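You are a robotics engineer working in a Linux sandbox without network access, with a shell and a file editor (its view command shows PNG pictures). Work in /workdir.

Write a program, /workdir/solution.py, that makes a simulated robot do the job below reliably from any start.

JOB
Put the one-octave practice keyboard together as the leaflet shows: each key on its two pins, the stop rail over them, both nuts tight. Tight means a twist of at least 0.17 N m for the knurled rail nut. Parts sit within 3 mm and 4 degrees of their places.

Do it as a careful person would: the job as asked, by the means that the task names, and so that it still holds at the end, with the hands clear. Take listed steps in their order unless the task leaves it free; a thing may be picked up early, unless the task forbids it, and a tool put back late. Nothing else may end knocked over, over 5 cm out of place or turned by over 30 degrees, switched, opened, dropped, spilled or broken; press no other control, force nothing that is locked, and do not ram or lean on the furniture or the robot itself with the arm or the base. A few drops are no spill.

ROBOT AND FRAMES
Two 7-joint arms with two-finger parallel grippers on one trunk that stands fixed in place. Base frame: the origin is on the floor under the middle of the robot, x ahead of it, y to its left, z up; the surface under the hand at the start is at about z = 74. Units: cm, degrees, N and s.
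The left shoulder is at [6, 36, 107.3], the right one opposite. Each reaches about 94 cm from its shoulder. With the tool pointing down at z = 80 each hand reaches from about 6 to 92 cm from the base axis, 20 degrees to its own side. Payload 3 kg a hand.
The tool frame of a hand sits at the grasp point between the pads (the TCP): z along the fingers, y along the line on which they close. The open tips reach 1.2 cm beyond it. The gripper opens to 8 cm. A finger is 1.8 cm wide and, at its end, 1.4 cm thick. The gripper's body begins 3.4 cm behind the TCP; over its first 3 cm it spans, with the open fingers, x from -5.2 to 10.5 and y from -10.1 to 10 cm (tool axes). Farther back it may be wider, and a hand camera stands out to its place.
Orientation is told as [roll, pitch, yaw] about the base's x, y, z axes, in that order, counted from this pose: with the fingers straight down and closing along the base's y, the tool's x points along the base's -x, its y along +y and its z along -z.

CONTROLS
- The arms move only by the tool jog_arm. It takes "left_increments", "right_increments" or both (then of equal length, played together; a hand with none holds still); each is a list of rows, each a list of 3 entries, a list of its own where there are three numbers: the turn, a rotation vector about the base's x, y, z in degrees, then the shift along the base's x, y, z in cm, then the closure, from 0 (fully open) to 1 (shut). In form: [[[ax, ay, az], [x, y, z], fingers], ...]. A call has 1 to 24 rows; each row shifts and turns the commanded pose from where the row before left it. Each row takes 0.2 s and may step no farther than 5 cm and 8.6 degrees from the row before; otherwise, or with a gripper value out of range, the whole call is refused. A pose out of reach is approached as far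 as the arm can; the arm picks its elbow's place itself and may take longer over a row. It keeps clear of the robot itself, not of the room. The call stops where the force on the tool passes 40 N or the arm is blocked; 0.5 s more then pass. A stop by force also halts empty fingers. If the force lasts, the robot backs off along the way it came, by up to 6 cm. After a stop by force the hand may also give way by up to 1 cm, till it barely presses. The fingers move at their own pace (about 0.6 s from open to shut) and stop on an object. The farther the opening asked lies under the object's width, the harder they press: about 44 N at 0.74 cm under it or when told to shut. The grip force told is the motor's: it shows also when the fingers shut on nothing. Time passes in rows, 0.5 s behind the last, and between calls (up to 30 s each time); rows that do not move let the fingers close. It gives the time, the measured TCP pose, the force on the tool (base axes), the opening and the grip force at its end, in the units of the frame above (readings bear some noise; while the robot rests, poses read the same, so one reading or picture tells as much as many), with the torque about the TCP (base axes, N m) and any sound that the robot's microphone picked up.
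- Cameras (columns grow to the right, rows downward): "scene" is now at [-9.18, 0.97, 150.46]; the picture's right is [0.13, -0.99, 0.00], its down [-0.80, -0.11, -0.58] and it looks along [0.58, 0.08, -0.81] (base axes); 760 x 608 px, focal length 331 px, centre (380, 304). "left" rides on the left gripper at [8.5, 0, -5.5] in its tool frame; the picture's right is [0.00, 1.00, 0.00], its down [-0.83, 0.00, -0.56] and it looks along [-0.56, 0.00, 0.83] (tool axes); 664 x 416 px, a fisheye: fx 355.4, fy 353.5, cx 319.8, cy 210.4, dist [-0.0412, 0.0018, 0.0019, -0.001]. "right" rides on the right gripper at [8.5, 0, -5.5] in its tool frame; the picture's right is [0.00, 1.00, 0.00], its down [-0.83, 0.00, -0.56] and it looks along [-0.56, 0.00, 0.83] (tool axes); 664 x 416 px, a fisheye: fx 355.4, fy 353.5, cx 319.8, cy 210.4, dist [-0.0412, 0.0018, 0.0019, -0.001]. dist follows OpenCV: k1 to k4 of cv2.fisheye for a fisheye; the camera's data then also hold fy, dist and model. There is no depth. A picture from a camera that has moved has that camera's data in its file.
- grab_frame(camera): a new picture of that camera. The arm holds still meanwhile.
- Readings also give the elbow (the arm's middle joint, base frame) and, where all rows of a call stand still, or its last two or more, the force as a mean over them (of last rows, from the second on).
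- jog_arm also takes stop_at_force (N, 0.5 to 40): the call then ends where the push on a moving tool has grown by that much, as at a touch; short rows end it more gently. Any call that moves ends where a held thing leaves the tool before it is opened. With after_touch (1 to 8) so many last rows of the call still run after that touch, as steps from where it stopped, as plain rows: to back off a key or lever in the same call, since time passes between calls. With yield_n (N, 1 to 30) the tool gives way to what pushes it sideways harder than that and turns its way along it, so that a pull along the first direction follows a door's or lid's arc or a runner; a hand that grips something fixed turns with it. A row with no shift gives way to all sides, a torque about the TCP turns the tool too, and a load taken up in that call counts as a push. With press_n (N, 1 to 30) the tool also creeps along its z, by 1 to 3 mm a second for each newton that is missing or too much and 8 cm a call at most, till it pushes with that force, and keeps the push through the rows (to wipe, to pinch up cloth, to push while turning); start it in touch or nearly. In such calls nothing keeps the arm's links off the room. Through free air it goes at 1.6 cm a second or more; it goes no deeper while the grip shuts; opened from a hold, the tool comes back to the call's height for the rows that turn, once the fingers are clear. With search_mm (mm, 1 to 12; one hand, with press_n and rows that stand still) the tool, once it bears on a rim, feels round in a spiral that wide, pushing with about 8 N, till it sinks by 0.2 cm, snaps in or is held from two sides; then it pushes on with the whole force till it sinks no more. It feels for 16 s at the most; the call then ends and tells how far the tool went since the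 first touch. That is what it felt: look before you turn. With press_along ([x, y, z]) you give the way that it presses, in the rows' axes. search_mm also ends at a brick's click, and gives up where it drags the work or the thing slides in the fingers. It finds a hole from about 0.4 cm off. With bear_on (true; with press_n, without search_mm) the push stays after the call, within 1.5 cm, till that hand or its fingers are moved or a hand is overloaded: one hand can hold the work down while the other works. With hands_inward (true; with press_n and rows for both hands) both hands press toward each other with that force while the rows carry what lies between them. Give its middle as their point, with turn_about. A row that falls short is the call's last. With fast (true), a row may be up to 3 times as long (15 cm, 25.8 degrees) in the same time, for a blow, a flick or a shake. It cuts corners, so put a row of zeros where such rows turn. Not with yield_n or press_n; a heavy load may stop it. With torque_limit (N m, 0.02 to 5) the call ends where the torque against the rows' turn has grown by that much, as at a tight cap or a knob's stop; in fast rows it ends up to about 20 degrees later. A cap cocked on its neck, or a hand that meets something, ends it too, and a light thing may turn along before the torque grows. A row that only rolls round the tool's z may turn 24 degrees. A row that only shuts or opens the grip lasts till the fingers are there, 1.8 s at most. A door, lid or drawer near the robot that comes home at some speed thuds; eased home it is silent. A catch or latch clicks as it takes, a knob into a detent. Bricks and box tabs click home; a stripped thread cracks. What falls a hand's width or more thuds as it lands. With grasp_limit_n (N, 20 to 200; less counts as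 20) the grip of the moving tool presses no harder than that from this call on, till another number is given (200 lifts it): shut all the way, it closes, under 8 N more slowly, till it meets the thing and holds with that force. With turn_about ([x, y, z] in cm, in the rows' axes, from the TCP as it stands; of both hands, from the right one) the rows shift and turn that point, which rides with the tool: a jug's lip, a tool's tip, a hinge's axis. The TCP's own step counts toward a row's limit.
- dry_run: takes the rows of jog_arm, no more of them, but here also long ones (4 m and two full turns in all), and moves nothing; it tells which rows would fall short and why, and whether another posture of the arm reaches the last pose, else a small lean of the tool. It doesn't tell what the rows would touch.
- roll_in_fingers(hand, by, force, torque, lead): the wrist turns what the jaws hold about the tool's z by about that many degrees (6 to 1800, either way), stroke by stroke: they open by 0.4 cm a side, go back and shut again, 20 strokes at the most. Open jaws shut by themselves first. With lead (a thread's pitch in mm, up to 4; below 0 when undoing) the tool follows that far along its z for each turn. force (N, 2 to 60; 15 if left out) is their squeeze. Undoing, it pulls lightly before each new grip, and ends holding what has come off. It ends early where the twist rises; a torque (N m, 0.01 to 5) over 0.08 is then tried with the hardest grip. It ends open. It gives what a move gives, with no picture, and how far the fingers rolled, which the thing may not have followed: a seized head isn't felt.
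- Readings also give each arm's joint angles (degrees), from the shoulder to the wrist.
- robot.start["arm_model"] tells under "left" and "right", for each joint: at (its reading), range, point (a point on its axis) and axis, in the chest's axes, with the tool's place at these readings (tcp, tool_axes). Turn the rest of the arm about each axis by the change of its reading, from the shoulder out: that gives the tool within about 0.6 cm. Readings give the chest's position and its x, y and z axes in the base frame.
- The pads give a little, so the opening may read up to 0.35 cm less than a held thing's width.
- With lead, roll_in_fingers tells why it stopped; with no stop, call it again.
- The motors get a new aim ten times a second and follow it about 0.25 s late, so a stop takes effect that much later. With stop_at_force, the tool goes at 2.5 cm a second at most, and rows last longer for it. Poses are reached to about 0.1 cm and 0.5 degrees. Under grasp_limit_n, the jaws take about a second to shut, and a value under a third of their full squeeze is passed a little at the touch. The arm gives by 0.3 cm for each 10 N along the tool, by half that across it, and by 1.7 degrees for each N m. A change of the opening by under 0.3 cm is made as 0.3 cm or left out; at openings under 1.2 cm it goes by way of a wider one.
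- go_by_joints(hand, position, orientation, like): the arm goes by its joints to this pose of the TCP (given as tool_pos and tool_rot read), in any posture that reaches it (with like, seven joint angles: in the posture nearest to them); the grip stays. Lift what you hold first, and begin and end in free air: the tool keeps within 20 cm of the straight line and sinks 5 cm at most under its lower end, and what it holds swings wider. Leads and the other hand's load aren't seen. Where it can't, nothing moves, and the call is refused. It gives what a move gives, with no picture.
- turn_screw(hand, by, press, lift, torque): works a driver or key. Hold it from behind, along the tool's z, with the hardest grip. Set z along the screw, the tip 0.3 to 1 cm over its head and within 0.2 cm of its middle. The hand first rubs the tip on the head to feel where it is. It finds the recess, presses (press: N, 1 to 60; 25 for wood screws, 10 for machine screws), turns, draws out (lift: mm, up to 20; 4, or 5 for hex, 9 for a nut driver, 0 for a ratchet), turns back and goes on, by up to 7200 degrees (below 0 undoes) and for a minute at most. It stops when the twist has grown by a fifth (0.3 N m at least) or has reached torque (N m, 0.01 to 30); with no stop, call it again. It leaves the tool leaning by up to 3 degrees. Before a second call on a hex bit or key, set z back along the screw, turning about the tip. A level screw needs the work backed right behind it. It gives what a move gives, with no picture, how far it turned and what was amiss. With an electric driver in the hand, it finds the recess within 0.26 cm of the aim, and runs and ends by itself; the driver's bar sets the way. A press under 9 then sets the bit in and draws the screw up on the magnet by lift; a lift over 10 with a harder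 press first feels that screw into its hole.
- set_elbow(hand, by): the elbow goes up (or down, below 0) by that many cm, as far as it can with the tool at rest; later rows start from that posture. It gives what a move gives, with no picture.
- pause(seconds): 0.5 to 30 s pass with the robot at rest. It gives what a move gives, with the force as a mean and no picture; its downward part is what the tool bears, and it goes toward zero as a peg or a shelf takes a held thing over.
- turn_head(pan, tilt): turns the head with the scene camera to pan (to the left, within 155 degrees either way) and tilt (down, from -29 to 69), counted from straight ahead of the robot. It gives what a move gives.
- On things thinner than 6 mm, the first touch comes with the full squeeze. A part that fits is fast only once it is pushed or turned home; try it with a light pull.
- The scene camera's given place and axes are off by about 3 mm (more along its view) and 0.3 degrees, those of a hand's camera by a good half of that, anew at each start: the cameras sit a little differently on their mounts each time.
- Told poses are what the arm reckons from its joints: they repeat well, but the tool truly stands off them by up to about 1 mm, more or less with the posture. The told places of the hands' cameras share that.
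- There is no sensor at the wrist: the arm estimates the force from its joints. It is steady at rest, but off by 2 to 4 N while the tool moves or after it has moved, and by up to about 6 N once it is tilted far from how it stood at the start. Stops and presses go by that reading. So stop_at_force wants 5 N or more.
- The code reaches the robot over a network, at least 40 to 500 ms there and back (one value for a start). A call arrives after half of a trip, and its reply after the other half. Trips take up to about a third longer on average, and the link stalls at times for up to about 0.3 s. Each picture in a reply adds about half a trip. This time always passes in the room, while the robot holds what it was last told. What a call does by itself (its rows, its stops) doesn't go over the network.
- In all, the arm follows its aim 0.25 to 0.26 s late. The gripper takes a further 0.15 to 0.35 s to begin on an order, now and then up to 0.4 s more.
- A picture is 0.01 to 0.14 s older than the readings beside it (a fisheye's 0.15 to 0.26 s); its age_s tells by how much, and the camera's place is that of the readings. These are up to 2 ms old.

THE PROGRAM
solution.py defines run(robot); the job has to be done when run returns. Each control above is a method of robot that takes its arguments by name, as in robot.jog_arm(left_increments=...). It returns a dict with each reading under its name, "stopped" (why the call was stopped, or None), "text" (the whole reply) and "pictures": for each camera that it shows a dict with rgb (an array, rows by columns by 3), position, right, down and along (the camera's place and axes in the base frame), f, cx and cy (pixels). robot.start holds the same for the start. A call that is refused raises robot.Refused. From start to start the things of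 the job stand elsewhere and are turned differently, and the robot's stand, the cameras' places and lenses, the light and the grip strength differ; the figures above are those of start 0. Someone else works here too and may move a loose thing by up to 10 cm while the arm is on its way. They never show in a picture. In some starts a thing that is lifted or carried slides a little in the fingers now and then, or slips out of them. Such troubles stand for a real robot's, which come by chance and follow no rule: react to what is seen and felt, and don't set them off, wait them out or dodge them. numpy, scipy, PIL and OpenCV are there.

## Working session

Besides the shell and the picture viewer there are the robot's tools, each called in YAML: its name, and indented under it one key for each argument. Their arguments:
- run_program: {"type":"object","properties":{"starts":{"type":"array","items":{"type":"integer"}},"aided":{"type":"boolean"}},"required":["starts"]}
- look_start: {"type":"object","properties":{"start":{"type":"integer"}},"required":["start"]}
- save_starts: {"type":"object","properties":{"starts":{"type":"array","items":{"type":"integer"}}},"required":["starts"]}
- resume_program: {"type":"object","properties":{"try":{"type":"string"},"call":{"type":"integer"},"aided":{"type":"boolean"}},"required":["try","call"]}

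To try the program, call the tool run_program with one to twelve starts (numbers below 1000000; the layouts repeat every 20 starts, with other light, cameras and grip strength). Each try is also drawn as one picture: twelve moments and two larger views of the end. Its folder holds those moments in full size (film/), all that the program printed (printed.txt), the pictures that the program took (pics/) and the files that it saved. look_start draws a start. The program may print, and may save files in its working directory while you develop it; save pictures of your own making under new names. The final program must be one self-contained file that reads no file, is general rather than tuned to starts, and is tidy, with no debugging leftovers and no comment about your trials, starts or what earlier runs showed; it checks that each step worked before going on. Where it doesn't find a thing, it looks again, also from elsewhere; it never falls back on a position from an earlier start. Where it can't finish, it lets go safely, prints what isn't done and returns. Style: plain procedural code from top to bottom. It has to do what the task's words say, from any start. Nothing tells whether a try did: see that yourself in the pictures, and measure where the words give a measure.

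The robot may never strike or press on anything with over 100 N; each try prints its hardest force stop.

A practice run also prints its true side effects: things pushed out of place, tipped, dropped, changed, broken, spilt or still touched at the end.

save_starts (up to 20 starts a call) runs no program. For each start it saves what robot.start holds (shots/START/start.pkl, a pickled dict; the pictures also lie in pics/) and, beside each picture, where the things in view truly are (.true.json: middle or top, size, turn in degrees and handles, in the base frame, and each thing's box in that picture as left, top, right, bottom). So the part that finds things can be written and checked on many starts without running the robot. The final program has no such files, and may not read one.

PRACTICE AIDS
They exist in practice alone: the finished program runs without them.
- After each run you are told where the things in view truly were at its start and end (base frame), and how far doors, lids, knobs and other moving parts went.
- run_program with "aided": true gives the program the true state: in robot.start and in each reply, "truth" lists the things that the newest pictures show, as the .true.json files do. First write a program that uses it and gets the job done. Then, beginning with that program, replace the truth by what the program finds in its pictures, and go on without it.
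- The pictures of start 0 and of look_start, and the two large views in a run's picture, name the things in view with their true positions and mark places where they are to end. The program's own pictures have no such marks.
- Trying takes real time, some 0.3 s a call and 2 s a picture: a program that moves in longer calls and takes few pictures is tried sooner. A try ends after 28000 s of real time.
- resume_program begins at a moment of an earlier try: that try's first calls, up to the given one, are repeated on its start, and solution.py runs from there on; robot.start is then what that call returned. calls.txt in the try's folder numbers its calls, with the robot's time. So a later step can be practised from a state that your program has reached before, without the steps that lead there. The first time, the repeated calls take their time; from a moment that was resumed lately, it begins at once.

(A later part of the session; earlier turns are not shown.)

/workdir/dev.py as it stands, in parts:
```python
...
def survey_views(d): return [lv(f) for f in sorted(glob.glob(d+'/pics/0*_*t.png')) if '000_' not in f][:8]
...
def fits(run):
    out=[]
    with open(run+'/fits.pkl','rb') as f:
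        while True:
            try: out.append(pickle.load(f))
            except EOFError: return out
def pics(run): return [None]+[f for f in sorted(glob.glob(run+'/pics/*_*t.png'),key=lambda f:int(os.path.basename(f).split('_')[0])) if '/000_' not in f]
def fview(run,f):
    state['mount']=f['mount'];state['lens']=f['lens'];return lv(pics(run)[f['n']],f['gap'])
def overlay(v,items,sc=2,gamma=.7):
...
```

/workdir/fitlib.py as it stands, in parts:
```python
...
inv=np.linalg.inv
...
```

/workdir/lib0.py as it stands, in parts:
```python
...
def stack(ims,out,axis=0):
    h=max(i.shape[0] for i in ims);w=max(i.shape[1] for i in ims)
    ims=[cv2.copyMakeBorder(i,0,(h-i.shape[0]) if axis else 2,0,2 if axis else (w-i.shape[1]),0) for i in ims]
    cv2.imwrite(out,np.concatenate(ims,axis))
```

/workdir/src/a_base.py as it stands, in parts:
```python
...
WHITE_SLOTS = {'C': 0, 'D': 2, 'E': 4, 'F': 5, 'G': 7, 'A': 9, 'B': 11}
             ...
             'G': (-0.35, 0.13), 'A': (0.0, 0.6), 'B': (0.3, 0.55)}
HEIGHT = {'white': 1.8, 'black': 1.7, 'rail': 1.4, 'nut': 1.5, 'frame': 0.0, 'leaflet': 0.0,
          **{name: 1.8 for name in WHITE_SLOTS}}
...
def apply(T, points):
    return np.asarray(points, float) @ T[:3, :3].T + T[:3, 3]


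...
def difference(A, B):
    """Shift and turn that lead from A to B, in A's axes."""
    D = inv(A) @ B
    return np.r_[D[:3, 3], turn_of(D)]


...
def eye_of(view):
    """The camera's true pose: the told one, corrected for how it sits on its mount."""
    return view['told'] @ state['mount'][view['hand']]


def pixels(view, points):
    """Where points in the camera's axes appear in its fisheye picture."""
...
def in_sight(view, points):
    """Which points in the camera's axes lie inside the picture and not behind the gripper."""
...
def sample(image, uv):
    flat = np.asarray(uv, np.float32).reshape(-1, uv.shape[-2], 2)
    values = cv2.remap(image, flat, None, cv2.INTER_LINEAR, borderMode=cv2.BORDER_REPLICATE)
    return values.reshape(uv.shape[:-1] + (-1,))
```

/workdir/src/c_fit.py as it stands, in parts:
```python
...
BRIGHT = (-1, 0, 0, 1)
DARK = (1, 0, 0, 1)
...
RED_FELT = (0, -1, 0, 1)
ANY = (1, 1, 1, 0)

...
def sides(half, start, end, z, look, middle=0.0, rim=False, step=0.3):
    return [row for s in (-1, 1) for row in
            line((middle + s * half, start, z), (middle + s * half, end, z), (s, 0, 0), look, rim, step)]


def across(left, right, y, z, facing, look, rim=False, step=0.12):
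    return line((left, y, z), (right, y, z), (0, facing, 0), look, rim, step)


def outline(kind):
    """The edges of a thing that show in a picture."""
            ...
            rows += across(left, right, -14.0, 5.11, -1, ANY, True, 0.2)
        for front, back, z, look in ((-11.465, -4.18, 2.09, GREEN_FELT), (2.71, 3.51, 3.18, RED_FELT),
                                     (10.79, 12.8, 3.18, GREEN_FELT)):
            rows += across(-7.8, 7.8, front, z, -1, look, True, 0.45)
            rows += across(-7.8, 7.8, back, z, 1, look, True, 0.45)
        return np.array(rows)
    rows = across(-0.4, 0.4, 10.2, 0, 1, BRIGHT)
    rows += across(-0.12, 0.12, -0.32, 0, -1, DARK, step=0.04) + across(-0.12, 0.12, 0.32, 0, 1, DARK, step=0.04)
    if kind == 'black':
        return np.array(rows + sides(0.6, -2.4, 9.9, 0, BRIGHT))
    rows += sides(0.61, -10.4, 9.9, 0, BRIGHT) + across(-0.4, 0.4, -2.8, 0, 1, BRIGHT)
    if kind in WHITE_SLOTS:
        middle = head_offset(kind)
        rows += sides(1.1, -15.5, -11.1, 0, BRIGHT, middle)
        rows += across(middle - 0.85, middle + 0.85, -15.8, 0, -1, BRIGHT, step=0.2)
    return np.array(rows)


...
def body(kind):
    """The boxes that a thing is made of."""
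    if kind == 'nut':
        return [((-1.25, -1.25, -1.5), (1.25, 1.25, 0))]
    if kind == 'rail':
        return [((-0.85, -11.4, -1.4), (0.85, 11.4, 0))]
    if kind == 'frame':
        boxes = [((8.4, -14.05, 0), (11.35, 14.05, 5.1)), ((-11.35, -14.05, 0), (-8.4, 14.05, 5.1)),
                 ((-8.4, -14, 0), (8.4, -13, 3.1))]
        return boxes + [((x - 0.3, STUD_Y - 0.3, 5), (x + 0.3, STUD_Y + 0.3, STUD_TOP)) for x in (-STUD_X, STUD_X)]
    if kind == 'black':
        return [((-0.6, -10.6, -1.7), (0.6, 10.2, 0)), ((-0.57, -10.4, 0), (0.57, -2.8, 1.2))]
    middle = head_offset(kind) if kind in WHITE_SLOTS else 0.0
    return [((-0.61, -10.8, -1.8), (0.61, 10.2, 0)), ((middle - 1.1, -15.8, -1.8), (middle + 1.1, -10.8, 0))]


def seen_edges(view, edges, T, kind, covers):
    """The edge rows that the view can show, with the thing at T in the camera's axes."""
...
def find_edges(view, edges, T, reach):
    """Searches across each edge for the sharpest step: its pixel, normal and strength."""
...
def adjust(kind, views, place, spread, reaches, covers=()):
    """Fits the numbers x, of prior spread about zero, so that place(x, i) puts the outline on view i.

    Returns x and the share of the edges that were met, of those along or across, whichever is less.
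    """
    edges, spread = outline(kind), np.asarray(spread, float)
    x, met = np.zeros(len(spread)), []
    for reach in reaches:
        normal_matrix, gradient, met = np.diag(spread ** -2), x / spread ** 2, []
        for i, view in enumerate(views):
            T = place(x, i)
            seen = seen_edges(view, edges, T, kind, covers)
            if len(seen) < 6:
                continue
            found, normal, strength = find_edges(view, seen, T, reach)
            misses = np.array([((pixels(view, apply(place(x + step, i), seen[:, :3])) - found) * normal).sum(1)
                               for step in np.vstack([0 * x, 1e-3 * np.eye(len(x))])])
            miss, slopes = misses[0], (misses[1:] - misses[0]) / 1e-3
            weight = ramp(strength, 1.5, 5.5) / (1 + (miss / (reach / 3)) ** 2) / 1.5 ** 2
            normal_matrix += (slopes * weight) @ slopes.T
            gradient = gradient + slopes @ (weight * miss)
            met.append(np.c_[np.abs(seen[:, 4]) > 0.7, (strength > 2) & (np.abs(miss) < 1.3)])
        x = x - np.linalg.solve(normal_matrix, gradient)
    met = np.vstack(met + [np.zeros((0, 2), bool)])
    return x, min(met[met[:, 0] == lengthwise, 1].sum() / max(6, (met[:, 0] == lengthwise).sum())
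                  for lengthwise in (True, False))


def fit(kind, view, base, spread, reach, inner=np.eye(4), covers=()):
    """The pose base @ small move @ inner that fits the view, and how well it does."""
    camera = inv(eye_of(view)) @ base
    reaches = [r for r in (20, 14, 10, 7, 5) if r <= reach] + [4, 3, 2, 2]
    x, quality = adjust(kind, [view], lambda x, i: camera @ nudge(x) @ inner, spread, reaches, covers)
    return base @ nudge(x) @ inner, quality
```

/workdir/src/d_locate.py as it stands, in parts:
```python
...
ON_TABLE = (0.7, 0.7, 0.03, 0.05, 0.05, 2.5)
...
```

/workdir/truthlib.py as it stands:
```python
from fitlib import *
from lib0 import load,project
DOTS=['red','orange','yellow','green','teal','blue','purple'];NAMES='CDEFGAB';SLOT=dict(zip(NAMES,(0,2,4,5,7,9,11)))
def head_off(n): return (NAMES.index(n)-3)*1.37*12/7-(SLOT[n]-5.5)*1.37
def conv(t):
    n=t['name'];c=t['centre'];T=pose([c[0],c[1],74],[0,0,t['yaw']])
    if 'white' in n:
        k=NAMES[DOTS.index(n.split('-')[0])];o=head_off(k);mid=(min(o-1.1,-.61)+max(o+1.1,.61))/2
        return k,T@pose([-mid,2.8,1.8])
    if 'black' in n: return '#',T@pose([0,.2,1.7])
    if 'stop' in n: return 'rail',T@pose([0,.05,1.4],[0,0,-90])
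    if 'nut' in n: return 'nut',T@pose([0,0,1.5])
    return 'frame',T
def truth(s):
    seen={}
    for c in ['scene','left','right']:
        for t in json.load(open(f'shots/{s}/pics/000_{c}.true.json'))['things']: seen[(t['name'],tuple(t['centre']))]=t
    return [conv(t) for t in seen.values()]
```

```bash
cd /workdir && cat runs/013_start12/log.txt | grep -v "line"
```

```text
  [pic 1]
  [pic 2]
  [pic 3]
  [pic 4]
  [pic 5]
  [pic 6]
  [pic 7]
  [pic 8]
survey ['A', 'G', 'F', 'B', 'E', 'C', 'D', 'black', 'black', 'black', 'black', 'black', 'rail', 'nut', 'nut'] True True
  frame q0.91 [-0.19  0.31 -0.04 -0.01  0.    0.8 ]
C 0 left {'along': 3.5, 'spin': 90, 'depth': 0.95, 'opening': 2.22} False 28.3
  [pic 9]
  [pic 10]
  [pic 11]
  [pic 12]
  [pic 13]
mount left [ 0.06  0.1   0.19  0.02 -0.   -0.05 -0.04 -0.13 -0.05] 0.8805803571428571
  [pic 14]
  close C q1.00 [ 0.04  0.09  0.   -0.   -0.    0.03]
  close black q1.00 [0.05 0.03 0.01 0.   0.   0.04]
  grip {'along': 3.5, 'spin': 90, 'depth': 0.95, 'opening': 2.22}
  [pic 15]
  close C q0.00 [ 0.03 -0.22 -0.   -0.    0.   -0.03]
TROUBLE the C has been moved 66.1
  [pic 16]
  [pic 17]
  [pic 18]
  [pic 19]
  [pic 20]
  [pic 21]
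  [pic 22]
  [pic 23]
survey ['G', 'F', 'A', 'B', 'E', 'C', 'D', 'black', 'black', 'black', 'black', 'black', 'rail', 'nut', 'nut'] True True
  frame q0.92 [-0.18 -0.29  0.01 -0.   -0.   -0.88]
C 0 left {'along': 5.5, 'spin': 90, 'depth': 0.95, 'opening': 2.22, 'cost': 0.8} False 95.2
  [pic 24]
  close C q1.00 [-0.06  0.   -0.   -0.    0.   -0.06]
  close A q1.00 [-0.07  0.08  0.    0.   -0.    0.01]
  grip {'along': 5.5, 'spin': 90, 'depth': 0.95, 'opening': 2.22, 'cost': 0.8}
  [pic 25]
  close C q1.00 [-0.03 -0.    0.01 -0.01  0.    0.02]
  at [-0.02  0.05 -0.04  0.   -0.2   0.21]
  gap 1.16
  [pic 26]
  held q0.88 [-0.02  0.04  0.03 -0.    0.37  0.03]
  [pic 27]
  held q0.79 [ 0.    0.   -0.06 -0.   -0.7   0.01]
  frame q0.80 [-0.07  0.08  0.03  0.   -0.   -0.17]
  [pic 28]
  held q0.75 [-0.   -0.    0.01  0.    0.07  0.02]
  frame q0.68 [ 0.03 -0.02  0.01 -0.    0.   -0.07]
  [pic 29]
  held q0.93 [-0.   -0.01  0.05  0.    0.57  0.09]
  frame q0.58 [ 0.02 -0.03  0.02  0.   -0.   -0.02]
  in True [ 0.04 -0.03 -0.03  0.01 -0.03  0.1 ] [-0.6, 0.7, 1.3]
  [pic 30]
  frame q0.81 [ 0.   -0.02  0.   -0.   -0.01  0.08]
  seat q0.89 [0.04 0.05 0.05 0.02 0.05 0.07]
D 2 right {'along': 3.5, 'spin': 90, 'depth': 0.95, 'opening': 2.22} False 138.2
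  [pic 31]
  [pic 32]
  [pic 33]
  [pic 34]
  [pic 35]
mount right [-0.   -0.02 -0.16  0.06  0.03  0.17 -0.03  0.1  -0.07] 0.9071100917431193
  [pic 36]
  close D q1.00 [-0.23 -0.03 -0.   -0.    0.    0.06]
  grip {'along': 3.5, 'spin': 90, 'depth': 0.95, 'opening': 2.22}
  [pic 37]
  close D q1.00 [-0.01 -0.03  0.01 -0.01 -0.   -0.  ]
  at [-0.    0.04 -0.05  0.1  -0.3  -0.06]
  gap 1.16
  [pic 38]
  held q0.84 [ 0.03  0.05  0.03  0.    0.63 -0.18]
  [pic 39]
  held q0.75 [ 0.01 -0.    0.02  0.01  0.41  0.03]
  frame q0.74 [-0.08 -0.04 -0.   -0.01 -0.   -0.01]
  [pic 40]
  held q0.92 [ 0.    0.   -0.    0.01 -0.01 -0.04]
  frame q0.68 [ 0.01 -0.    0.    0.   -0.01  0.02]
  [pic 41]
  held q0.98 [-0.   -0.   -0.01  0.01 -0.13  0.01]
  frame q0.64 [ 0.05 -0.02  0.05  0.02 -0.02  0.05]
  in True [-0.02 -0.    0.11  0.01 -0.    0.13] [1.3, 0.5, 0.7]
  [pic 42]
  frame q0.79 [ 0.02  0.04  0.    0.01  0.01 -0.03]
  seat q0.84 [-0.01  0.03  0.1   0.03  0.03  0.12]
E 4 left {'along': 3.5, 'spin': 90, 'depth': 0.75, 'opening': 2.22, 'cost': 1.6} False 197.1
  [pic 43]
  close E q1.00 [-0.02  0.07  0.   -0.    0.   -0.05]
  close black q1.00 [-0.04  0.02  0.01  0.    0.    0.03]
  grip {'along': 3.5, 'spin': 90, 'depth': 0.75, 'opening': 2.22, 'cost': 1.6}
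  [pic 44]
  close E q1.00 [-0.   -0.02  0.   -0.01 -0.   -0.04]
  at [-0.11  0.05  0.01  0.3   0.    0.12]
  gap 1.16
  [pic 45]
  held q0.91 [-0.02  0.05  0.02 -0.    0.69  0.29]
  [pic 46]
  held q0.79 [-0.   -0.01  0.02  0.01  0.26  0.05]
  frame q0.88 [ 0.02  0.1  -0.01 -0.01 -0.    0.19]
  [pic 47]
  held q0.90 [ 0.    0.   -0.    0.   -0.01 -0.05]
  frame q0.78 [ 0.03 -0.01  0.01  0.   -0.01 -0.1 ]
  [pic 48]
  held q0.97 [-0.    0.   -0.01  0.    0.03 -0.04]
  frame q0.75 [-0.07  0.01  0.03  0.02  0.01 -0.08]
  in True [-0.    0.01 -0.02 -0.02  0.01  0.02] [-0.7, 0.8, -0.3]
  [pic 49]
  frame q0.74 [-0.01 -0.03 -0.01  0.01 -0.01  0.2 ]
  seat q0.81 [0.05 0.01 0.14 0.02 0.01 0.19]
black 1 left {'along': 3.5, 'spin': 90, 'depth': 0.95, 'opening': 2.2} False 236.8
  [pic 50]
  close black q1.00 [-0.02  0.04  0.01  0.01 -0.    0.06]
  close F q1.00 [-0.04  0.03 -0.   -0.    0.   -0.11]
  grip {'along': 3.5, 'spin': 90, 'depth': 0.95, 'opening': 2.2}
  [pic 51]
  close black q0.95 [-0.03  0.01  0.03  0.01  0.    0.01]
  at [-0.01 -0.03 -0.07  0.   -0.2   0.13]
  gap 1.16
  [pic 52]
  held q1.00 [ 0.16  0.05 -0.2  -0.01  0.4   0.17]
  [pic 53]
  held q0.17 [ 0.03 -0.   -0.04 -0.    0.06  0.09]
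  held q0.00 [ 0.58  0.   -0.05 -0.    0.09  0.01]
  held q0.00 [-0.7   0.   -0.04 -0.   -0.01  0.02]
  held q0.00 [ 1.19 -0.08 -0.48 -0.03  4.65 -0.94]
  held q0.07 [-1.29  0.   -0.03  0.   -0.26  0.04]
  held q0.00 [ 2.51  0.   -0.03 -0.   -0.31  0.  ]
  held q0.29 [-2.96 -0.   -0.08  0.    0.04  0.04]
TROUBLE the black is not to be made out in the fingers 257.2
  [pic 54]
  [pic 55]
  [pic 56]
  [pic 57]
  [pic 58]
  [pic 59]
  [pic 60]
  [pic 61]
survey ['A', 'G', 'F', 'B', 'black', 'black', 'black', 'black', 'black', 'rail', 'nut', 'nut'] True True
  frame q0.90 [-0.13 -0.26 -0.   -0.   -0.    0.74]
black 1 left {'along': 3.5, 'spin': 90, 'depth': 0.95, 'opening': 2.2} False 295.8
  [pic 62]
  close black q1.00 [ 0.01  0.04  0.01  0.   -0.    0.11]
  close F q1.00 [-0.02  0.05 -0.   -0.    0.   -0.08]
  grip {'along': 3.5, 'spin': 90, 'depth': 0.95, 'opening': 2.2}
  [pic 63]
  close black q0.95 [-0.01  0.02  0.03  0.01  0.    0.06]
  at [ 0.01 -0.03 -0.02  0.2   0.2   0.05]
  gap 1.16
  [pic 64]
  held q1.00 [ 0.15  0.05 -0.19 -0.01  0.54  0.07]
  [pic 65]
  held q0.17 [ 0.03 -0.   -0.03  0.    0.03  0.1 ]
  held q0.00 [ 0.59 -0.05 -0.27 -0.02  3.11 -0.75]
  held q0.00 [-0.81 -0.04 -0.23 -0.01  2.69 -0.41]
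  held q0.00 [ 1.45 -0.06 -0.31 -0.02  3.27 -0.79]
  held q0.07 [-1.53 -0.   -0.03  0.   -0.01  0.1 ]
  held q0.00 [ 2.36 -0.07 -0.38 -0.02  3.52 -0.78]
  held q0.21 [-2.74 -0.   -0.04  0.    0.06  0.06]
TROUBLE the black is not to be made out in the fingers 324.9
  [pic 66]
  [pic 67]
  [pic 68]
  [pic 69]
  [pic 70]
  [pic 71]
  [pic 72]
  [pic 73]
survey ['A', 'G', 'F', 'B', 'black', 'black', 'black', 'black', 'black', 'rail', 'nut', 'nut'] True True
  frame q0.91 [-0.15 -0.28 -0.01 -0.01 -0.    0.76]
black 1 left {'along': 3.5, 'spin': 90, 'depth': 0.95, 'opening': 2.2} False 364.2
  [pic 74]
  close black q1.00 [-0.04  0.05  0.01  0.01 -0.    0.02]
  close F q1.00 [-0.08  0.03 -0.   -0.    0.   -0.13]
  grip {'along': 3.5, 'spin': 90, 'depth': 0.95, 'opening': 2.2}
  [pic 75]
  close black q0.96 [ 0.   -0.02  0.03  0.01 -0.   -0.01]
  at [ 0.02 -0.02  0.04 -0.3  -0.1   0.04]
  gap 1.16
  [pic 76]
  held q0.98 [ 0.14  0.05 -0.12 -0.01  1.18  0.09]
  [pic 77]
  held q0.19 [ 0.03  0.   -0.    0.    0.5   0.1 ]
  held q0.31 [ 0.48 -0.07 -0.31 -0.05  3.43 -1.18]
  held q0.00 [-0.97  0.   -0.06 -0.    0.16  0.03]
  held q0.07 [ 1.1   0.09 -0.51 -0.01  4.43  0.3 ]
  held q0.00 [-1.51 -0.   -0.04  0.    0.06  0.08]
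  held q0.10 [ 2.46  0.   -0.07 -0.    0.08 -0.09]
  held q0.35 [-2.84  0.01 -0.07 -0.   -0.18 -0.05]
TROUBLE the black is not to be made out in the fingers 395.5
```

```bash
cd /workdir && python - <<'EOF'
from dev import *
run='runs/013_start12';F=fits(run);ims=[]
for n in (51,52,53,49):
    f=[f for f in F if f['n']==n and f['kind']!='frame'][0]
    v=fview(run,f);ims.append(overlay(v,[(f['kind'],f['T'],f['covers'])],1.2))
cv2.imwrite('tmp/m.png',np.vstack([np.hstack(ims[:2]),np.hstack(ims[2:])]))
EOF
```

```text
(no output)
```

View /workdir/tmp/m.png

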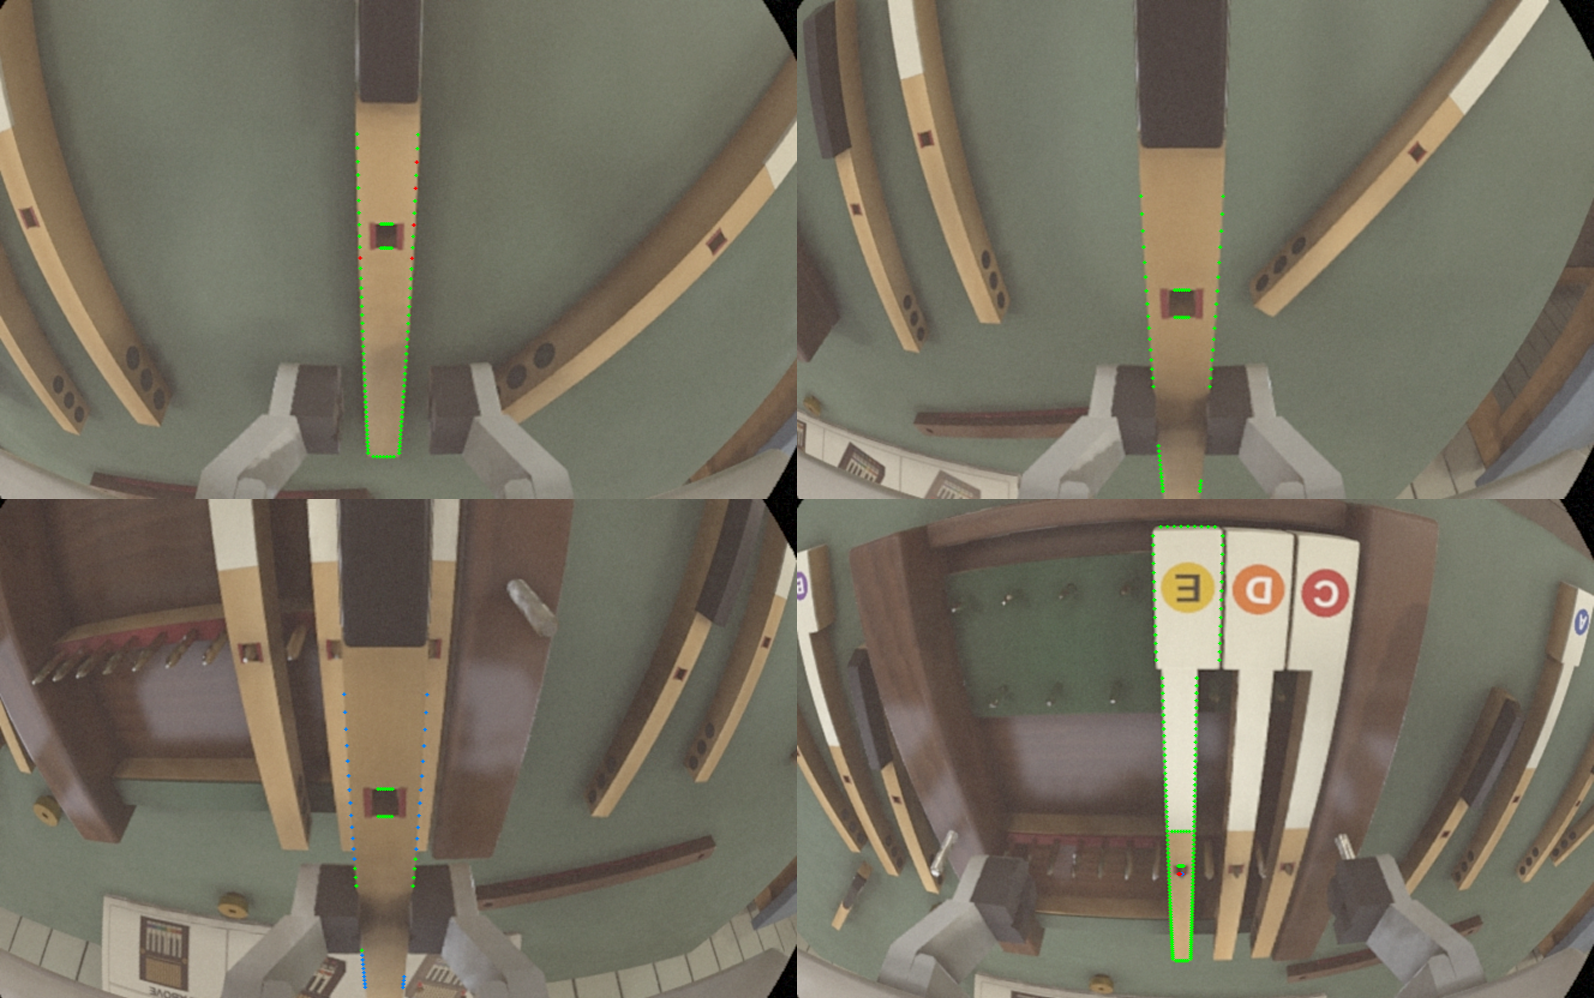

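```bash
cd /workdir && python - <<'EOF'
from dev import *
run='runs/013_start12';P=pics(run)
def cr(n,x0,y0,x1,y1,s):
    im=cv2.imread(P[n])[y0:y1,x0:x1];im=(255*(im/255)**.7).astype(np.uint8);return cv2.resize(im,None,fx=s,fy=s,interpolation=cv2.INTER_CUBIC)
a=np.hstack([cr(52,260,0,380,300,3),cr(53,260,0,380,300,3),cr(50,260,0,380,300,3),cr(52,0,0,120,300,3)])
cv2.imwrite('tmp/m.png',a)
EOF
```

```text
(no output)
```

View /workdir/tmp/m.png

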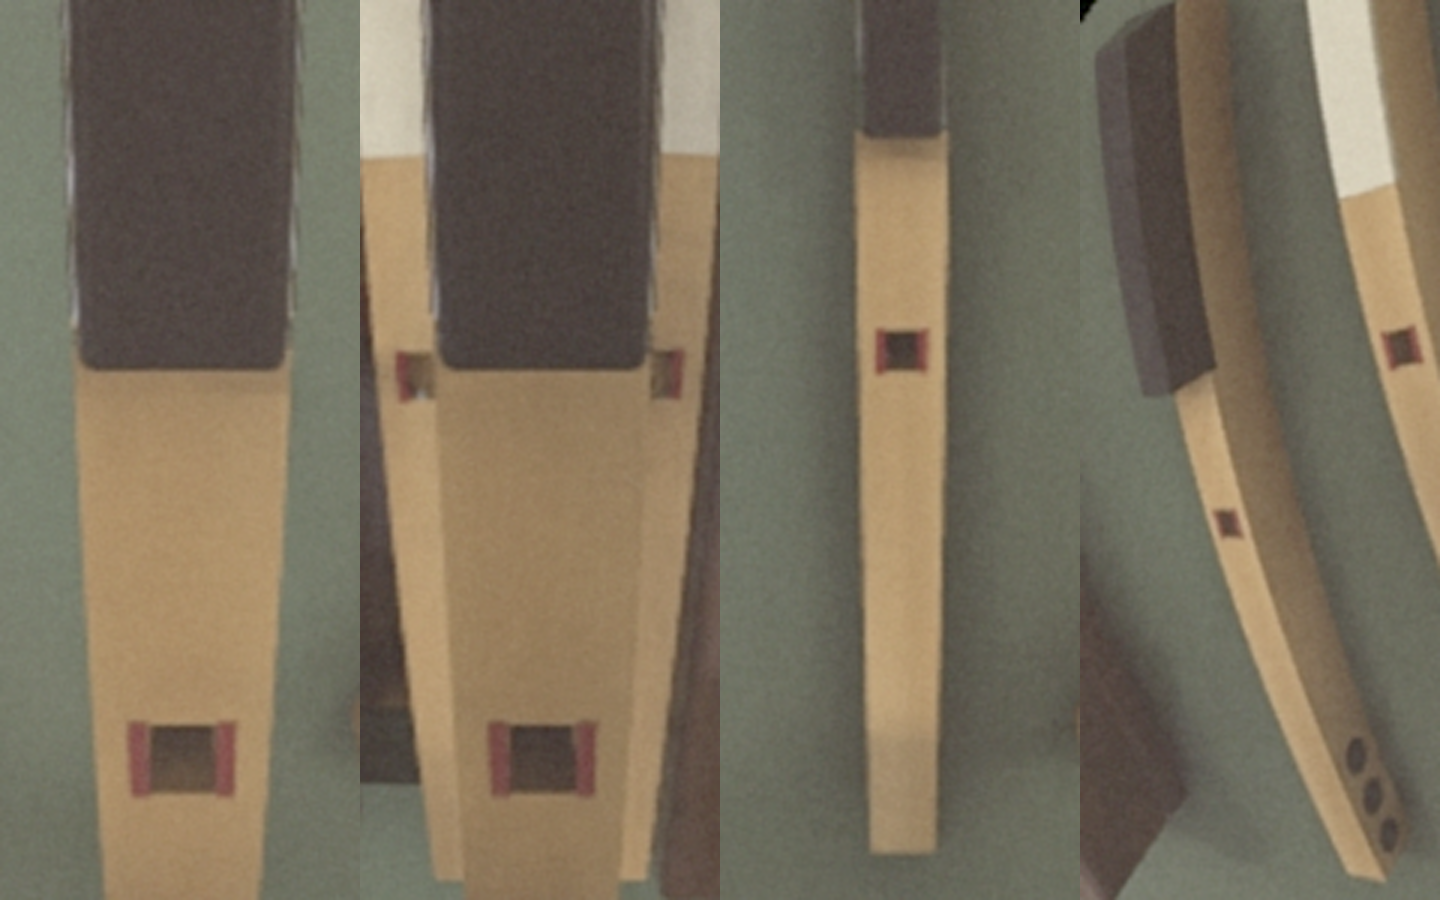

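```bash
cd /workdir && python - <<'EOF'
s=open('src/c_fit.py').read()
s=s.replace("""    if kind == 'black':
        return np.array(rows + sides(0.6, -2.4, 9.9, 0, BRIGHT))
""","""    rows += sides(0.38, -0.22, 0.22, 0, RED_FELT, step=0.08)
    if kind == 'black':
        rows += sides(0.46, -10.1, -3.1, 1.1, DARK) + across(-0.3, 0.3, -2.8, 1.1, 1, DARK, True, 0.08)
        return np.array(rows + sides(0.61, -2.4, 9.9, 0, BRIGHT))
""")
s=s.replace("return [((-0.6, -10.6, -1.7), (0.6, 10.2, 0)), ((-0.57, -10.4, 0), (0.57, -2.8, 1.2))]","return [((-0.61, -10.6, -1.8), (0.61, 10.2, 0)), ((-0.55, -10.5, 0), (0.55, -2.8, 1.1))]")
open('src/c_fit.py','w').write(s)
s=open('src/a_base.py').read()
s=s.replace("'black': 1.7,","'black': 1.8,")
open('src/a_base.py','w').write(s)
EOF
cat > res2.py <<'EOF'
from dev import *
from collections import defaultdict
# res2.py kind run...: refit, then residuals per edge segment and view type
acc=defaultdict(list);qs=defaultdict(list)
for run in sys.argv[2:]:
    run='runs/'+run;F=fits(run);seen=set()
    for f in F:
        kind='white' if f['kind'] in WHITE_SLOTS else f['kind']
        if kind!=sys.argv[1] or f['n']<9 or f['kind']=='white' or (f['n'],f['kind']) in seen: continue
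        seen.add((f['n'],f['kind']))
        v=fview(run,f);held=norm(f['inner']-np.eye(4))>.1
        base=f['base'].copy()
        typ='held' if held else 'table' if base[2,3]<76.5 else 'seat'
        if typ=='table': base[2,3]=74+HEIGHT[kind]
        if typ=='table' and v['told'][2,3]>100: continue
        if typ=='table' and v['told'][2,3]<86: typ='near'
        Tw,q=fit(f['kind'],v,base,f['spread'],f['reach'],f['inner'],f['covers'])
        qs[typ].append((f['n'],round(q,2)))
        if os.environ.get('V'):print(typ,f['n'],'%.2f'%q,difference(base@f['inner'],Tw))
        T=inv(eye_of(v))@Tw;e=seen_edges(v,outline(f['kind']),T,f['kind'],f['covers'])
        if len(e)==0: continue
        p,n,c=find_edges(v,e,T,4);uv=pixels(v,apply(T,e[:,:3]));m=((p-uv)*n).sum(1)
        s=((pixels(v,apply(T,e[:,:3]+.01*e[:,6:9]))-uv)*n).sum(1)/.01
        for r,mm,ss,cc in zip(e,m,s,c):
            if abs(r[5])>.9: key='post'
            elif kind=='nut' or (kind=='rail' and abs(abs(r[1])-9.9)<.4 and abs(r[0])<.5): key='r%.1f'%(np.hypot(r[0],r[1]) if kind=='nut' else .36)+(' near' if (inv(T)[:3,3]-r[:3])@r[6:9]>0 else ' far')
            elif abs(r[4])>.7: key='side %.2f'%abs(r[0])+(' ivory' if r[1]<-2.8 else ' wood' if r[1]<4 else ' tail') if r[1]>-10.8 else 'head'
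            else: key='y%.2f z%.1f'%(r[1],r[2])
            acc[typ,key].append((mm,mm/ss,cc))
for k in sorted(acc):
    a=np.array(acc[k]);g=a[a[:,2]>2]
    if len(g)>2:print(*k,'n',len(a),'ok %.2f'%(len(g)/len(a)),'px %.2f'%np.median(g[:,0]),'cm %.3f'%np.median(g[:,1]),'mad %.2f'%np.median(abs(g[:,0]-np.median(g[:,0]))),'c %.0f'%np.median(g[:,2]))
for k in qs: print(k,[(n,float(q)) for n,q in qs[k]])
EOF
V=1 python res2.py black 013_start12; python res2.py white 013_start12
```

```text
table 14 0.86 [ 0.07 -0.    0.   -0.    0.    0.03]
table 43 0.79 [-0.   -0.03  0.   -0.    0.    0.09]
table 50 0.90 [-0.02  0.    0.   -0.   -0.    0.04]
near 51 0.76 [-0.03 -0.05  0.01 -0.01 -0.   -0.02]
held 52 0.64 [-0.06 -0.08  0.14 -0.02  0.02 -0.14]
held 53 0.37 [-0.   -0.04  0.04 -0.71  0.02 -0.06]
table 62 0.83 [ 0.01 -0.    0.   -0.    0.    0.13]
near 63 0.72 [-0.01 -0.03  0.01 -0.01 -0.    0.05]
held 64 0.64 [-0.06 -0.09  0.15 -0.44  0.04 -0.05]
held 65 0.42 [ 0.    0.   -0.   -0.3   0.07  0.11]
table 74 0.83 [-0.04  0.01  0.   -0.   -0.    0.02]
near 75 0.72 [-0.   -0.07  0.01 -0.01 -0.   -0.03]
held 76 0.64 [-0.06 -0.07  0.11 -0.8   0.02 -0.05]
held 77 0.41 [-0.    0.04 -0.04 -0.11 -0.02 -0.04]
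held side 0.38 wood n 72 ok 1.00 px -0.50 cm -0.010 mad 0.27 c 9
held side 0.46 ivory n 78 ok 0.91 px 0.08 cm 0.001 mad 0.26 c 15
held side 0.61 tail n 89 ok 0.64 px 0.21 cm 0.008 mad 0.35 c 7
held side 0.61 wood n 190 ok 0.62 px 0.06 cm 0.001 mad 0.15 c 12
held y-0.32 z0.0 n 42 ok 1.00 px 0.07 cm 0.002 mad 0.10 c 23
held y0.32 z0.0 n 42 ok 1.00 px 0.07 cm 0.002 mad 0.12 c 17
near side 0.38 wood n 36 ok 1.00 px -0.07 cm -0.002 mad 0.13 c 12
near side 0.46 ivory n 37 ok 0.92 px 0.67 cm 0.013 mad 0.19 c 10
near side 0.61 tail n 120 ok 1.00 px 0.28 cm 0.011 mad 0.14 c 15
near side 0.61 wood n 132 ok 1.00 px 0.35 cm 0.010 mad 0.17 c 22
near y-0.32 z0.0 n 21 ok 1.00 px -0.08 cm -0.002 mad 0.02 c 33
near y-2.80 z1.1 n 24 ok 0.17 px -2.89 cm -0.062 mad 0.75 c 2
near y0.32 z0.0 n 21 ok 1.00 px 0.03 cm 0.001 mad 0.02 c 25
near y10.20 z0.0 n 21 ok 1.00 px -0.73 cm -0.079 mad 0.10 c 11
table side 0.38 wood n 60 ok 0.97 px 0.56 cm 0.025 mad 0.16 c 11
table side 0.46 ivory n 67 ok 0.78 px 0.26 cm 0.010 mad 0.21 c 5
table side 0.61 tail n 200 ok 1.00 px 0.33 cm 0.018 mad 0.15 c 21
table side 0.61 wood n 220 ok 1.00 px 0.35 cm 0.016 mad 0.13 c 25
table y-0.32 z0.0 n 35 ok 1.00 px -0.31 cm -0.014 mad 0.09 c 32
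table y-2.80 z1.1 n 40 ok 0.85 px -1.36 cm -0.056 mad 0.93 c 3
table y0.32 z0.0 n 35 ok 1.00 px -0.03 cm -0.002 mad 0.11 c 27
table y10.20 z0.0 n 35 ok 1.00 px -0.43 cm -0.040 mad 0.20 c 14
table [(14, 0.86), (43, 0.79), (50, 0.9), (62, 0.83), (74, 0.83)]
near [(51, 0.76), (63, 0.72), (75, 0.72)]
held [(52, 0.64), (53, 0.37), (64, 0.64), (65, 0.42), (76, 0.64), (77, 0.41)]
held side 0.38 wood n 144 ok 1.00 px -0.21 cm -0.004 mad 0.22 c 10
held side 0.61 ivory n 120 ok 1.00 px 0.03 cm 0.001 mad 0.14 c 34
held side 0.61 tail n 194 ok 0.73 px 0.40 cm 0.014 mad 0.29 c 8
held side 0.61 wood n 448 ok 0.99 px 0.27 cm 0.006 mad 0.18 c 17
held y-0.32 z0.0 n 84 ok 1.00 px 0.31 cm 0.008 mad 0.12 c 22
held y-2.80 z0.0 n 84 ok 1.00 px 0.25 cm 0.004 mad 0.12 c 15
held y0.32 z0.0 n 84 ok 1.00 px -0.04 cm -0.001 mad 0.08 c 19
held y10.20 z0.0 n 28 ok 0.57 px -0.11 cm -0.011 mad 0.11 c 4
near side 0.38 wood n 48 ok 0.79 px -0.15 cm -0.004 mad 0.20 c 11
near side 0.61 ivory n 46 ok 0.70 px 0.49 cm 0.011 mad 0.10 c 38
near side 0.61 tail n 160 ok 0.75 px 0.25 cm 0.010 mad 0.17 c 14
near side 0.61 wood n 176 ok 0.75 px 0.39 cm 0.010 mad 0.17 c 22
near y-0.32 z0.0 n 28 ok 0.75 px 0.15 cm 0.004 mad 0.12 c 31
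near y-2.80 z0.0 n 28 ok 0.75 px 0.11 cm 0.003 mad 0.06 c 17
near y0.32 z0.0 n 28 ok 0.79 px -0.01 cm -0.000 mad 0.03 c 22
near y10.20 z0.0 n 28 ok 0.75 px -0.85 cm -0.076 mad 0.15 c 14
seat head n 90 ok 1.00 px -0.01 cm -0.000 mad 0.10 c 48
seat side 0.38 wood n 36 ok 0.92 px 3.90 cm 0.234 mad 0.24 c 11
seat side 0.61 ivory n 156 ok 1.00 px 0.38 cm 0.018 mad 0.14 c 48
seat side 0.61 tail n 120 ok 1.00 px 0.18 cm 0.013 mad 0.11 c 23
seat side 0.61 wood n 132 ok 1.00 px 0.34 cm 0.021 mad 0.16 c 28
seat y-0.32 z0.0 n 21 ok 1.00 px 0.23 cm 0.022 mad 0.16 c 24
seat y-15.80 z0.0 n 27 ok 1.00 px -0.09 cm -0.003 mad 0.16 c 39
seat y-2.80 z0.0 n 21 ok 1.00 px -0.23 cm -0.018 mad 0.05 c 21
seat y0.32 z0.0 n 21 ok 0.81 px 2.27 cm 0.224 mad 1.14 c 15
seat y10.20 z0.0 n 21 ok 1.00 px -0.04 cm -0.007 mad 0.02 c 21
table side 0.38 wood n 84 ok 1.00 px 0.63 cm 0.029 mad 0.32 c 12
table side 0.61 ivory n 167 ok 1.00 px 0.30 cm 0.018 mad 0.05 c 37
table side 0.61 tail n 320 ok 1.00 px 0.29 cm 0.016 mad 0.11 c 22
table side 0.61 wood n 313 ok 1.00 px 0.27 cm 0.015 mad 0.12 c 23
table y-0.32 z0.0 n 49 ok 1.00 px -0.19 cm -0.009 mad 0.06 c 33
table y-2.80 z0.0 n 49 ok 1.00 px -0.02 cm -0.001 mad 0.11 c 18
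table y0.32 z0.0 n 49 ok 1.00 px 0.08 cm 0.004 mad 0.05 c 31
table y10.20 z0.0 n 56 ok 1.00 px -0.53 cm -0.036 mad 0.18 c 16
table [(14, 1.0), (24, 1.0), (24, 1.0), (36, 1.0), (43, 1.0), (50, 0.93), (62, 0.96), (74, 0.94)]
near [(15, 0.01), (25, 1.0), (37, 1.0), (44, 1.0)]
held [(26, 0.9), (27, 0.79), (28, 0.75), (29, 0.94), (38, 0.87), (39, 0.79), (40, 0.93), (41, 0.99), (45, 0.92), (46, 0.82), (47, 0.91), (48, 0.97)]
seat [(30, 0.89), (42, 0.84), (49, 0.81)]
```

```bash
cd /workdir && python - <<'EOF'
from dev import *
run='runs/013_start12';F=fits(run)
for n in (50,51,52,62,63,64,14,43):
    f=[f for f in F if f['n']==n and f['kind']=='black'][0]
    v=fview(run,f);base=f['base'].copy()
    if base[2,3]<76.5: base[2,3]=75.8
    Tw,q=fit('black',v,base,f['spread'],f['reach'],f['inner'],f['covers'])
    T=inv(eye_of(v))@Tw;eye=inv(T)[:3,3]
    ys=np.linspace(-4.5,-1.5,301);uv=pixels(v,apply(T,np.c_[0*ys,ys,0*ys]))
    p=gaussian_filter1d(sample(v['channels'],uv)[:,0],3,order=1);y0=ys[p.argmax()]
    print(n,eye,'z0 y=%.2f'%y0,'z1.1 y=%.2f'%(y0+(eye[1]-y0)*1.1/eye[2]))
EOF
```

```text
50 [-0.01 -4.97 14.67] z0 y=-3.16 z1.1 y=-3.30
51 [ 0.07 -5.01  7.97] z0 y=-3.02 z1.1 y=-3.29
52 [-0.   -4.98  5.65] z0 y=-2.89 z1.1 y=-3.30
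62 [-0.11 -5.14 14.54] z0 y=-3.12 z1.1 y=-3.27
63 [ 0.03 -4.97  7.95] z0 y=-3.01 z1.1 y=-3.28
64 [-0.03 -5.    5.61] z0 y=-2.87 z1.1 y=-3.29
14 [ 3.84 -3.19 14.65] z0 y=-2.90 z1.1 y=-2.92
43 [ 5.07 -6.07 14.91] z0 y=-3.08 z1.1 y=-3.30
```

```bash
cd /workdir && python - <<'EOF'
s=open('src/c_fit.py').read()
s=s.replace("""    rows += sides(0.38, -0.22, 0.22, 0, RED_FELT, step=0.08)""","""    rows += sides(0.38, -0.22, 0.22, 0, BUSHING, step=0.08)""")
s=s.replace("""sides(0.46, -10.1, -3.1, 1.1, DARK) + across(-0.3, 0.3, -2.8, 1.1, 1, DARK, True, 0.08)""","""sides(0.46, -10.1, -3.5, 1.1, DARK, rim=True, step=0.2) + across(-0.3, 0.3, -3.3, 1.1, 1, DARK, True, 0.08)""")
s=s.replace("sides(0.61, -2.4, 9.9, 0, BRIGHT))","sides(0.61, -2.8, 9.9, 0, BRIGHT, step=0.45))")
s=s.replace("(0.55, -2.8, 1.1)","(0.55, -3.25, 1.1)")
s=s.replace("ANY = (1, 1, 1, 0)","BUSHING = (0.7, -0.5, 0, 1)\nANY = (1, 1, 1, 0)")
open('src/c_fit.py','w').write(s)
EOF
V=1 python res2.py black 013_start12; python res2.py white 013_start12 | grep -E "0.38|\["; cat t1.py
```

```text
table 14 1.00 [ 0.07  0.01 -0.01 -0.01  0.    0.03]
table 43 1.00 [-0.   -0.02 -0.   -0.    0.    0.1 ]
table 50 1.00 [-0.02  0.01 -0.   -0.   -0.    0.04]
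near 51 0.99 [-0.03 -0.04  0.   -0.01  0.   -0.02]
held 52 1.00 [-0.06 -0.08  0.14 -0.14 -0.   -0.14]
held 53 0.44 [-0.    0.04 -0.05 -0.25 -0.01 -0.05]
table 62 1.00 [ 0.01  0.01 -0.   -0.01  0.    0.13]
near 63 1.00 [-0.01 -0.01 -0.01 -0.01 -0.    0.05]
held 64 0.98 [-0.06 -0.08  0.13 -0.55 -0.02 -0.07]
held 65 0.44 [-0.   -0.03  0.04 -1.61 -0.   -0.02]
table 74 1.00 [-0.04  0.02 -0.   -0.   -0.    0.02]
near 75 0.99 [ 0.   -0.06 -0.   -0.01 -0.   -0.03]
held 76 0.98 [-0.06 -0.07  0.11 -0.52 -0.01 -0.01]
held 77 0.55 [-0.    0.03 -0.04  0.09 -0.01 -0.04]
held side 0.38 wood n 72 ok 1.00 px -0.32 cm -0.007 mad 0.15 c 14
held side 0.46 ivory n 90 ok 1.00 px 0.09 cm 0.001 mad 0.24 c 15
held side 0.61 tail n 58 ok 0.64 px 0.14 cm 0.005 mad 0.34 c 7
held side 0.61 wood n 144 ok 0.65 px 0.10 cm 0.003 mad 0.18 c 12
held y-0.32 z0.0 n 42 ok 1.00 px 0.18 cm 0.005 mad 0.09 c 23
held y-3.30 z1.1 n 48 ok 1.00 px 0.00 cm 0.000 mad 0.04 c 19
held y0.32 z0.0 n 42 ok 1.00 px 0.16 cm 0.005 mad 0.07 c 17
near side 0.38 wood n 36 ok 1.00 px -0.00 cm -0.000 mad 0.07 c 19
near side 0.46 ivory n 42 ok 1.00 px 0.74 cm 0.014 mad 0.23 c 11
near side 0.61 tail n 84 ok 1.00 px 0.29 cm 0.012 mad 0.16 c 15
near side 0.61 wood n 90 ok 1.00 px 0.39 cm 0.011 mad 0.14 c 22
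near y-0.32 z0.0 n 21 ok 1.00 px 0.10 cm 0.003 mad 0.06 c 33
near y-3.30 z1.1 n 24 ok 1.00 px 0.23 cm 0.005 mad 0.04 c 13
near y0.32 z0.0 n 21 ok 1.00 px -0.14 cm -0.005 mad 0.03 c 25
near y10.20 z0.0 n 21 ok 1.00 px -0.61 cm -0.065 mad 0.11 c 11
table side 0.38 wood n 60 ok 1.00 px 0.18 cm 0.008 mad 0.11 c 20
table side 0.46 ivory n 63 ok 1.00 px 0.24 cm 0.009 mad 0.19 c 5
table side 0.61 tail n 140 ok 1.00 px 0.32 cm 0.018 mad 0.14 c 21
table side 0.61 wood n 150 ok 1.00 px 0.35 cm 0.016 mad 0.12 c 25
table y-0.32 z0.0 n 35 ok 1.00 px -0.19 cm -0.009 mad 0.14 c 32
table y-3.30 z1.1 n 40 ok 1.00 px 0.16 cm 0.006 mad 0.10 c 10
table y0.32 z0.0 n 35 ok 1.00 px -0.17 cm -0.008 mad 0.06 c 27
table y10.20 z0.0 n 35 ok 1.00 px -0.46 cm -0.043 mad 0.20 c 14
table [(14, 1.0), (43, 1.0), (50, 1.0), (62, 1.0), (74, 1.0)]
near [(51, 0.99), (63, 1.0), (75, 0.99)]
held [(52, 1.0), (53, 0.44), (64, 0.98), (65, 0.44), (76, 0.98), (77, 0.55)]
held side 0.38 wood n 144 ok 1.00 px -0.08 cm -0.002 mad 0.18 c 16
near side 0.38 wood n 48 ok 0.77 px -0.12 cm -0.003 mad 0.10 c 19
seat side 0.38 wood n 36 ok 1.00 px 0.19 cm 0.011 mad 0.11 c 12
table side 0.38 wood n 84 ok 1.00 px 0.14 cm 0.007 mad 0.12 c 19
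table [(14, 1.0), (24, 1.0), (24, 1.0), (36, 1.0), (43, 1.0), (50, 1.0), (62, 1.0), (74, 1.0)]
near [(15, 0.0), (25, 1.0), (37, 1.0), (44, 1.0)]
held [(26, 0.9), (27, 0.79), (28, 0.75), (29, 0.94), (38, 0.87), (39, 0.79), (40, 0.93), (41, 0.99), (45, 0.92), (46, 0.82), (47, 0.91), (48, 0.97)]
seat [(30, 0.89), (42, 0.84), (49, 0.81)]
from dev import *
W=list('CDEFGAB')+['black']*5+['rail','nut','nut']
for s in map(int,sys.argv[1:]):
    state['verbose']=s==0
    V=survey_views(f'runs/006_start{s}');t=time.time()
    F=read_table(V,W);tr=truth(s);o=[]
    for p in F['parts']:
        k='#' if p['kind']=='black' else p['kind']
        d=min((difference(T,p['pose']) for n,T in tr if n==k),key=lambda d:norm(d[:2]))
        o.append('%s %.1f,%.1f,%.0f'%(k,d[0],d[1],0 if k=='nut' else wrap(2*d[5])/2 if k=='rail' else d[5]))
    print(s,len(o),' | '.join(o),'%.1fs'%(time.time()-t))
```

```bash
cd /workdir && python - <<'EOF'
s=open('src/c_fit.py').read()
a=s.index("    met = np.vstack(met + [np.zeros((0, 2), bool)])");b=s.index("def fit(")
s=s[:a]+'''    lengthwise, met = np.vstack(met + [np.zeros((0, 2), bool)]).T
    return x, min(met[~lengthwise].sum() / max(6, (~lengthwise).sum()),
                  1.5 * met[lengthwise].sum() / max(6, lengthwise.sum()))


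'''+s[b:]
s=s.replace("Returns x and the share of the edges that were met, of those along or across, whichever is less.","Returns x and the share of the edges that were met. Long sides often lie against their like, so fewer do.")
open('src/c_fit.py','w').write(s)
EOF
cat truthlib.py; cat > t3.py <<'EOF'
from dev import *
rows=[]
for s in map(int,sys.argv[1:]):
    V=survey_views(f'runs/006_start{s}');T=[T for n,T in truth(s) if n=='rail'][0]
    row=[]
    for side in (1,-1):
        def merit(v):
            e=apply(inv(T),eye_of(v)[:3,3]);p=apply(inv(eye_of(v))@T,[(0,y,0) for y in (-8,-4,0,4,8)])
            return in_sight(v,p).mean()*side*e[0]/(e@e)
        v=max(V,key=merit);Tf=fit('rail',v,T,ON_TABLE,7)[0]
        ys,zs=np.meshgrid(np.linspace(-12,12,480),np.linspace(1.5,-3,90))
        uv=pixels(v,apply(inv(eye_of(v))@Tf,np.stack([0*ys+.85*side,ys,zs],-1)))
        im=sample(v['rgb'],uv);im=(255*(im[...,::-1]/255)**.6).astype(np.uint8).copy()
        cv2.putText(im,'%d %+d %.1f'%(s,side,1000*merit(v)),(2,14),0,.5,(0,255,255),1);row.append(im)
    rows.append(np.hstack(row))
cv2.imwrite('tmp/m.png',np.vstack(rows))
EOF
python t3.py 0 1 2 3 4 5 6 7 8 9
```

```text
from fitlib import *
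from lib0 import load,project
DOTS=['red','orange','yellow','green','teal','blue','purple'];NAMES='CDEFGAB';SLOT=dict(zip(NAMES,(0,2,4,5,7,9,11)))
def head_off(n): return (NAMES.index(n)-3)*1.37*12/7-(SLOT[n]-5.5)*1.37
def conv(t):
    n=t['name'];c=t['centre'];T=pose([c[0],c[1],74],[0,0,t['yaw']])
    if 'white' in n:
        k=NAMES[DOTS.index(n.split('-')[0])];o=head_off(k);mid=(min(o-1.1,-.61)+max(o+1.1,.61))/2
        return k,T@pose([-mid,2.8,1.8])
    if 'black' in n: return '#',T@pose([0,.2,1.7])
    if 'stop' in n: return 'rail',T@pose([0,.05,1.4],[0,0,-90])
    if 'nut' in n: return 'nut',T@pose([0,0,1.5])
    return 'frame',T
def truth(s):
    seen={}
    for c in ['scene','left','right']:
        for t in json.load(open(f'shots/{s}/pics/000_{c}.true.json'))['things']: seen[(t['name'],tuple(t['centre']))]=t
    return [conv(t) for t in seen.values()]
```

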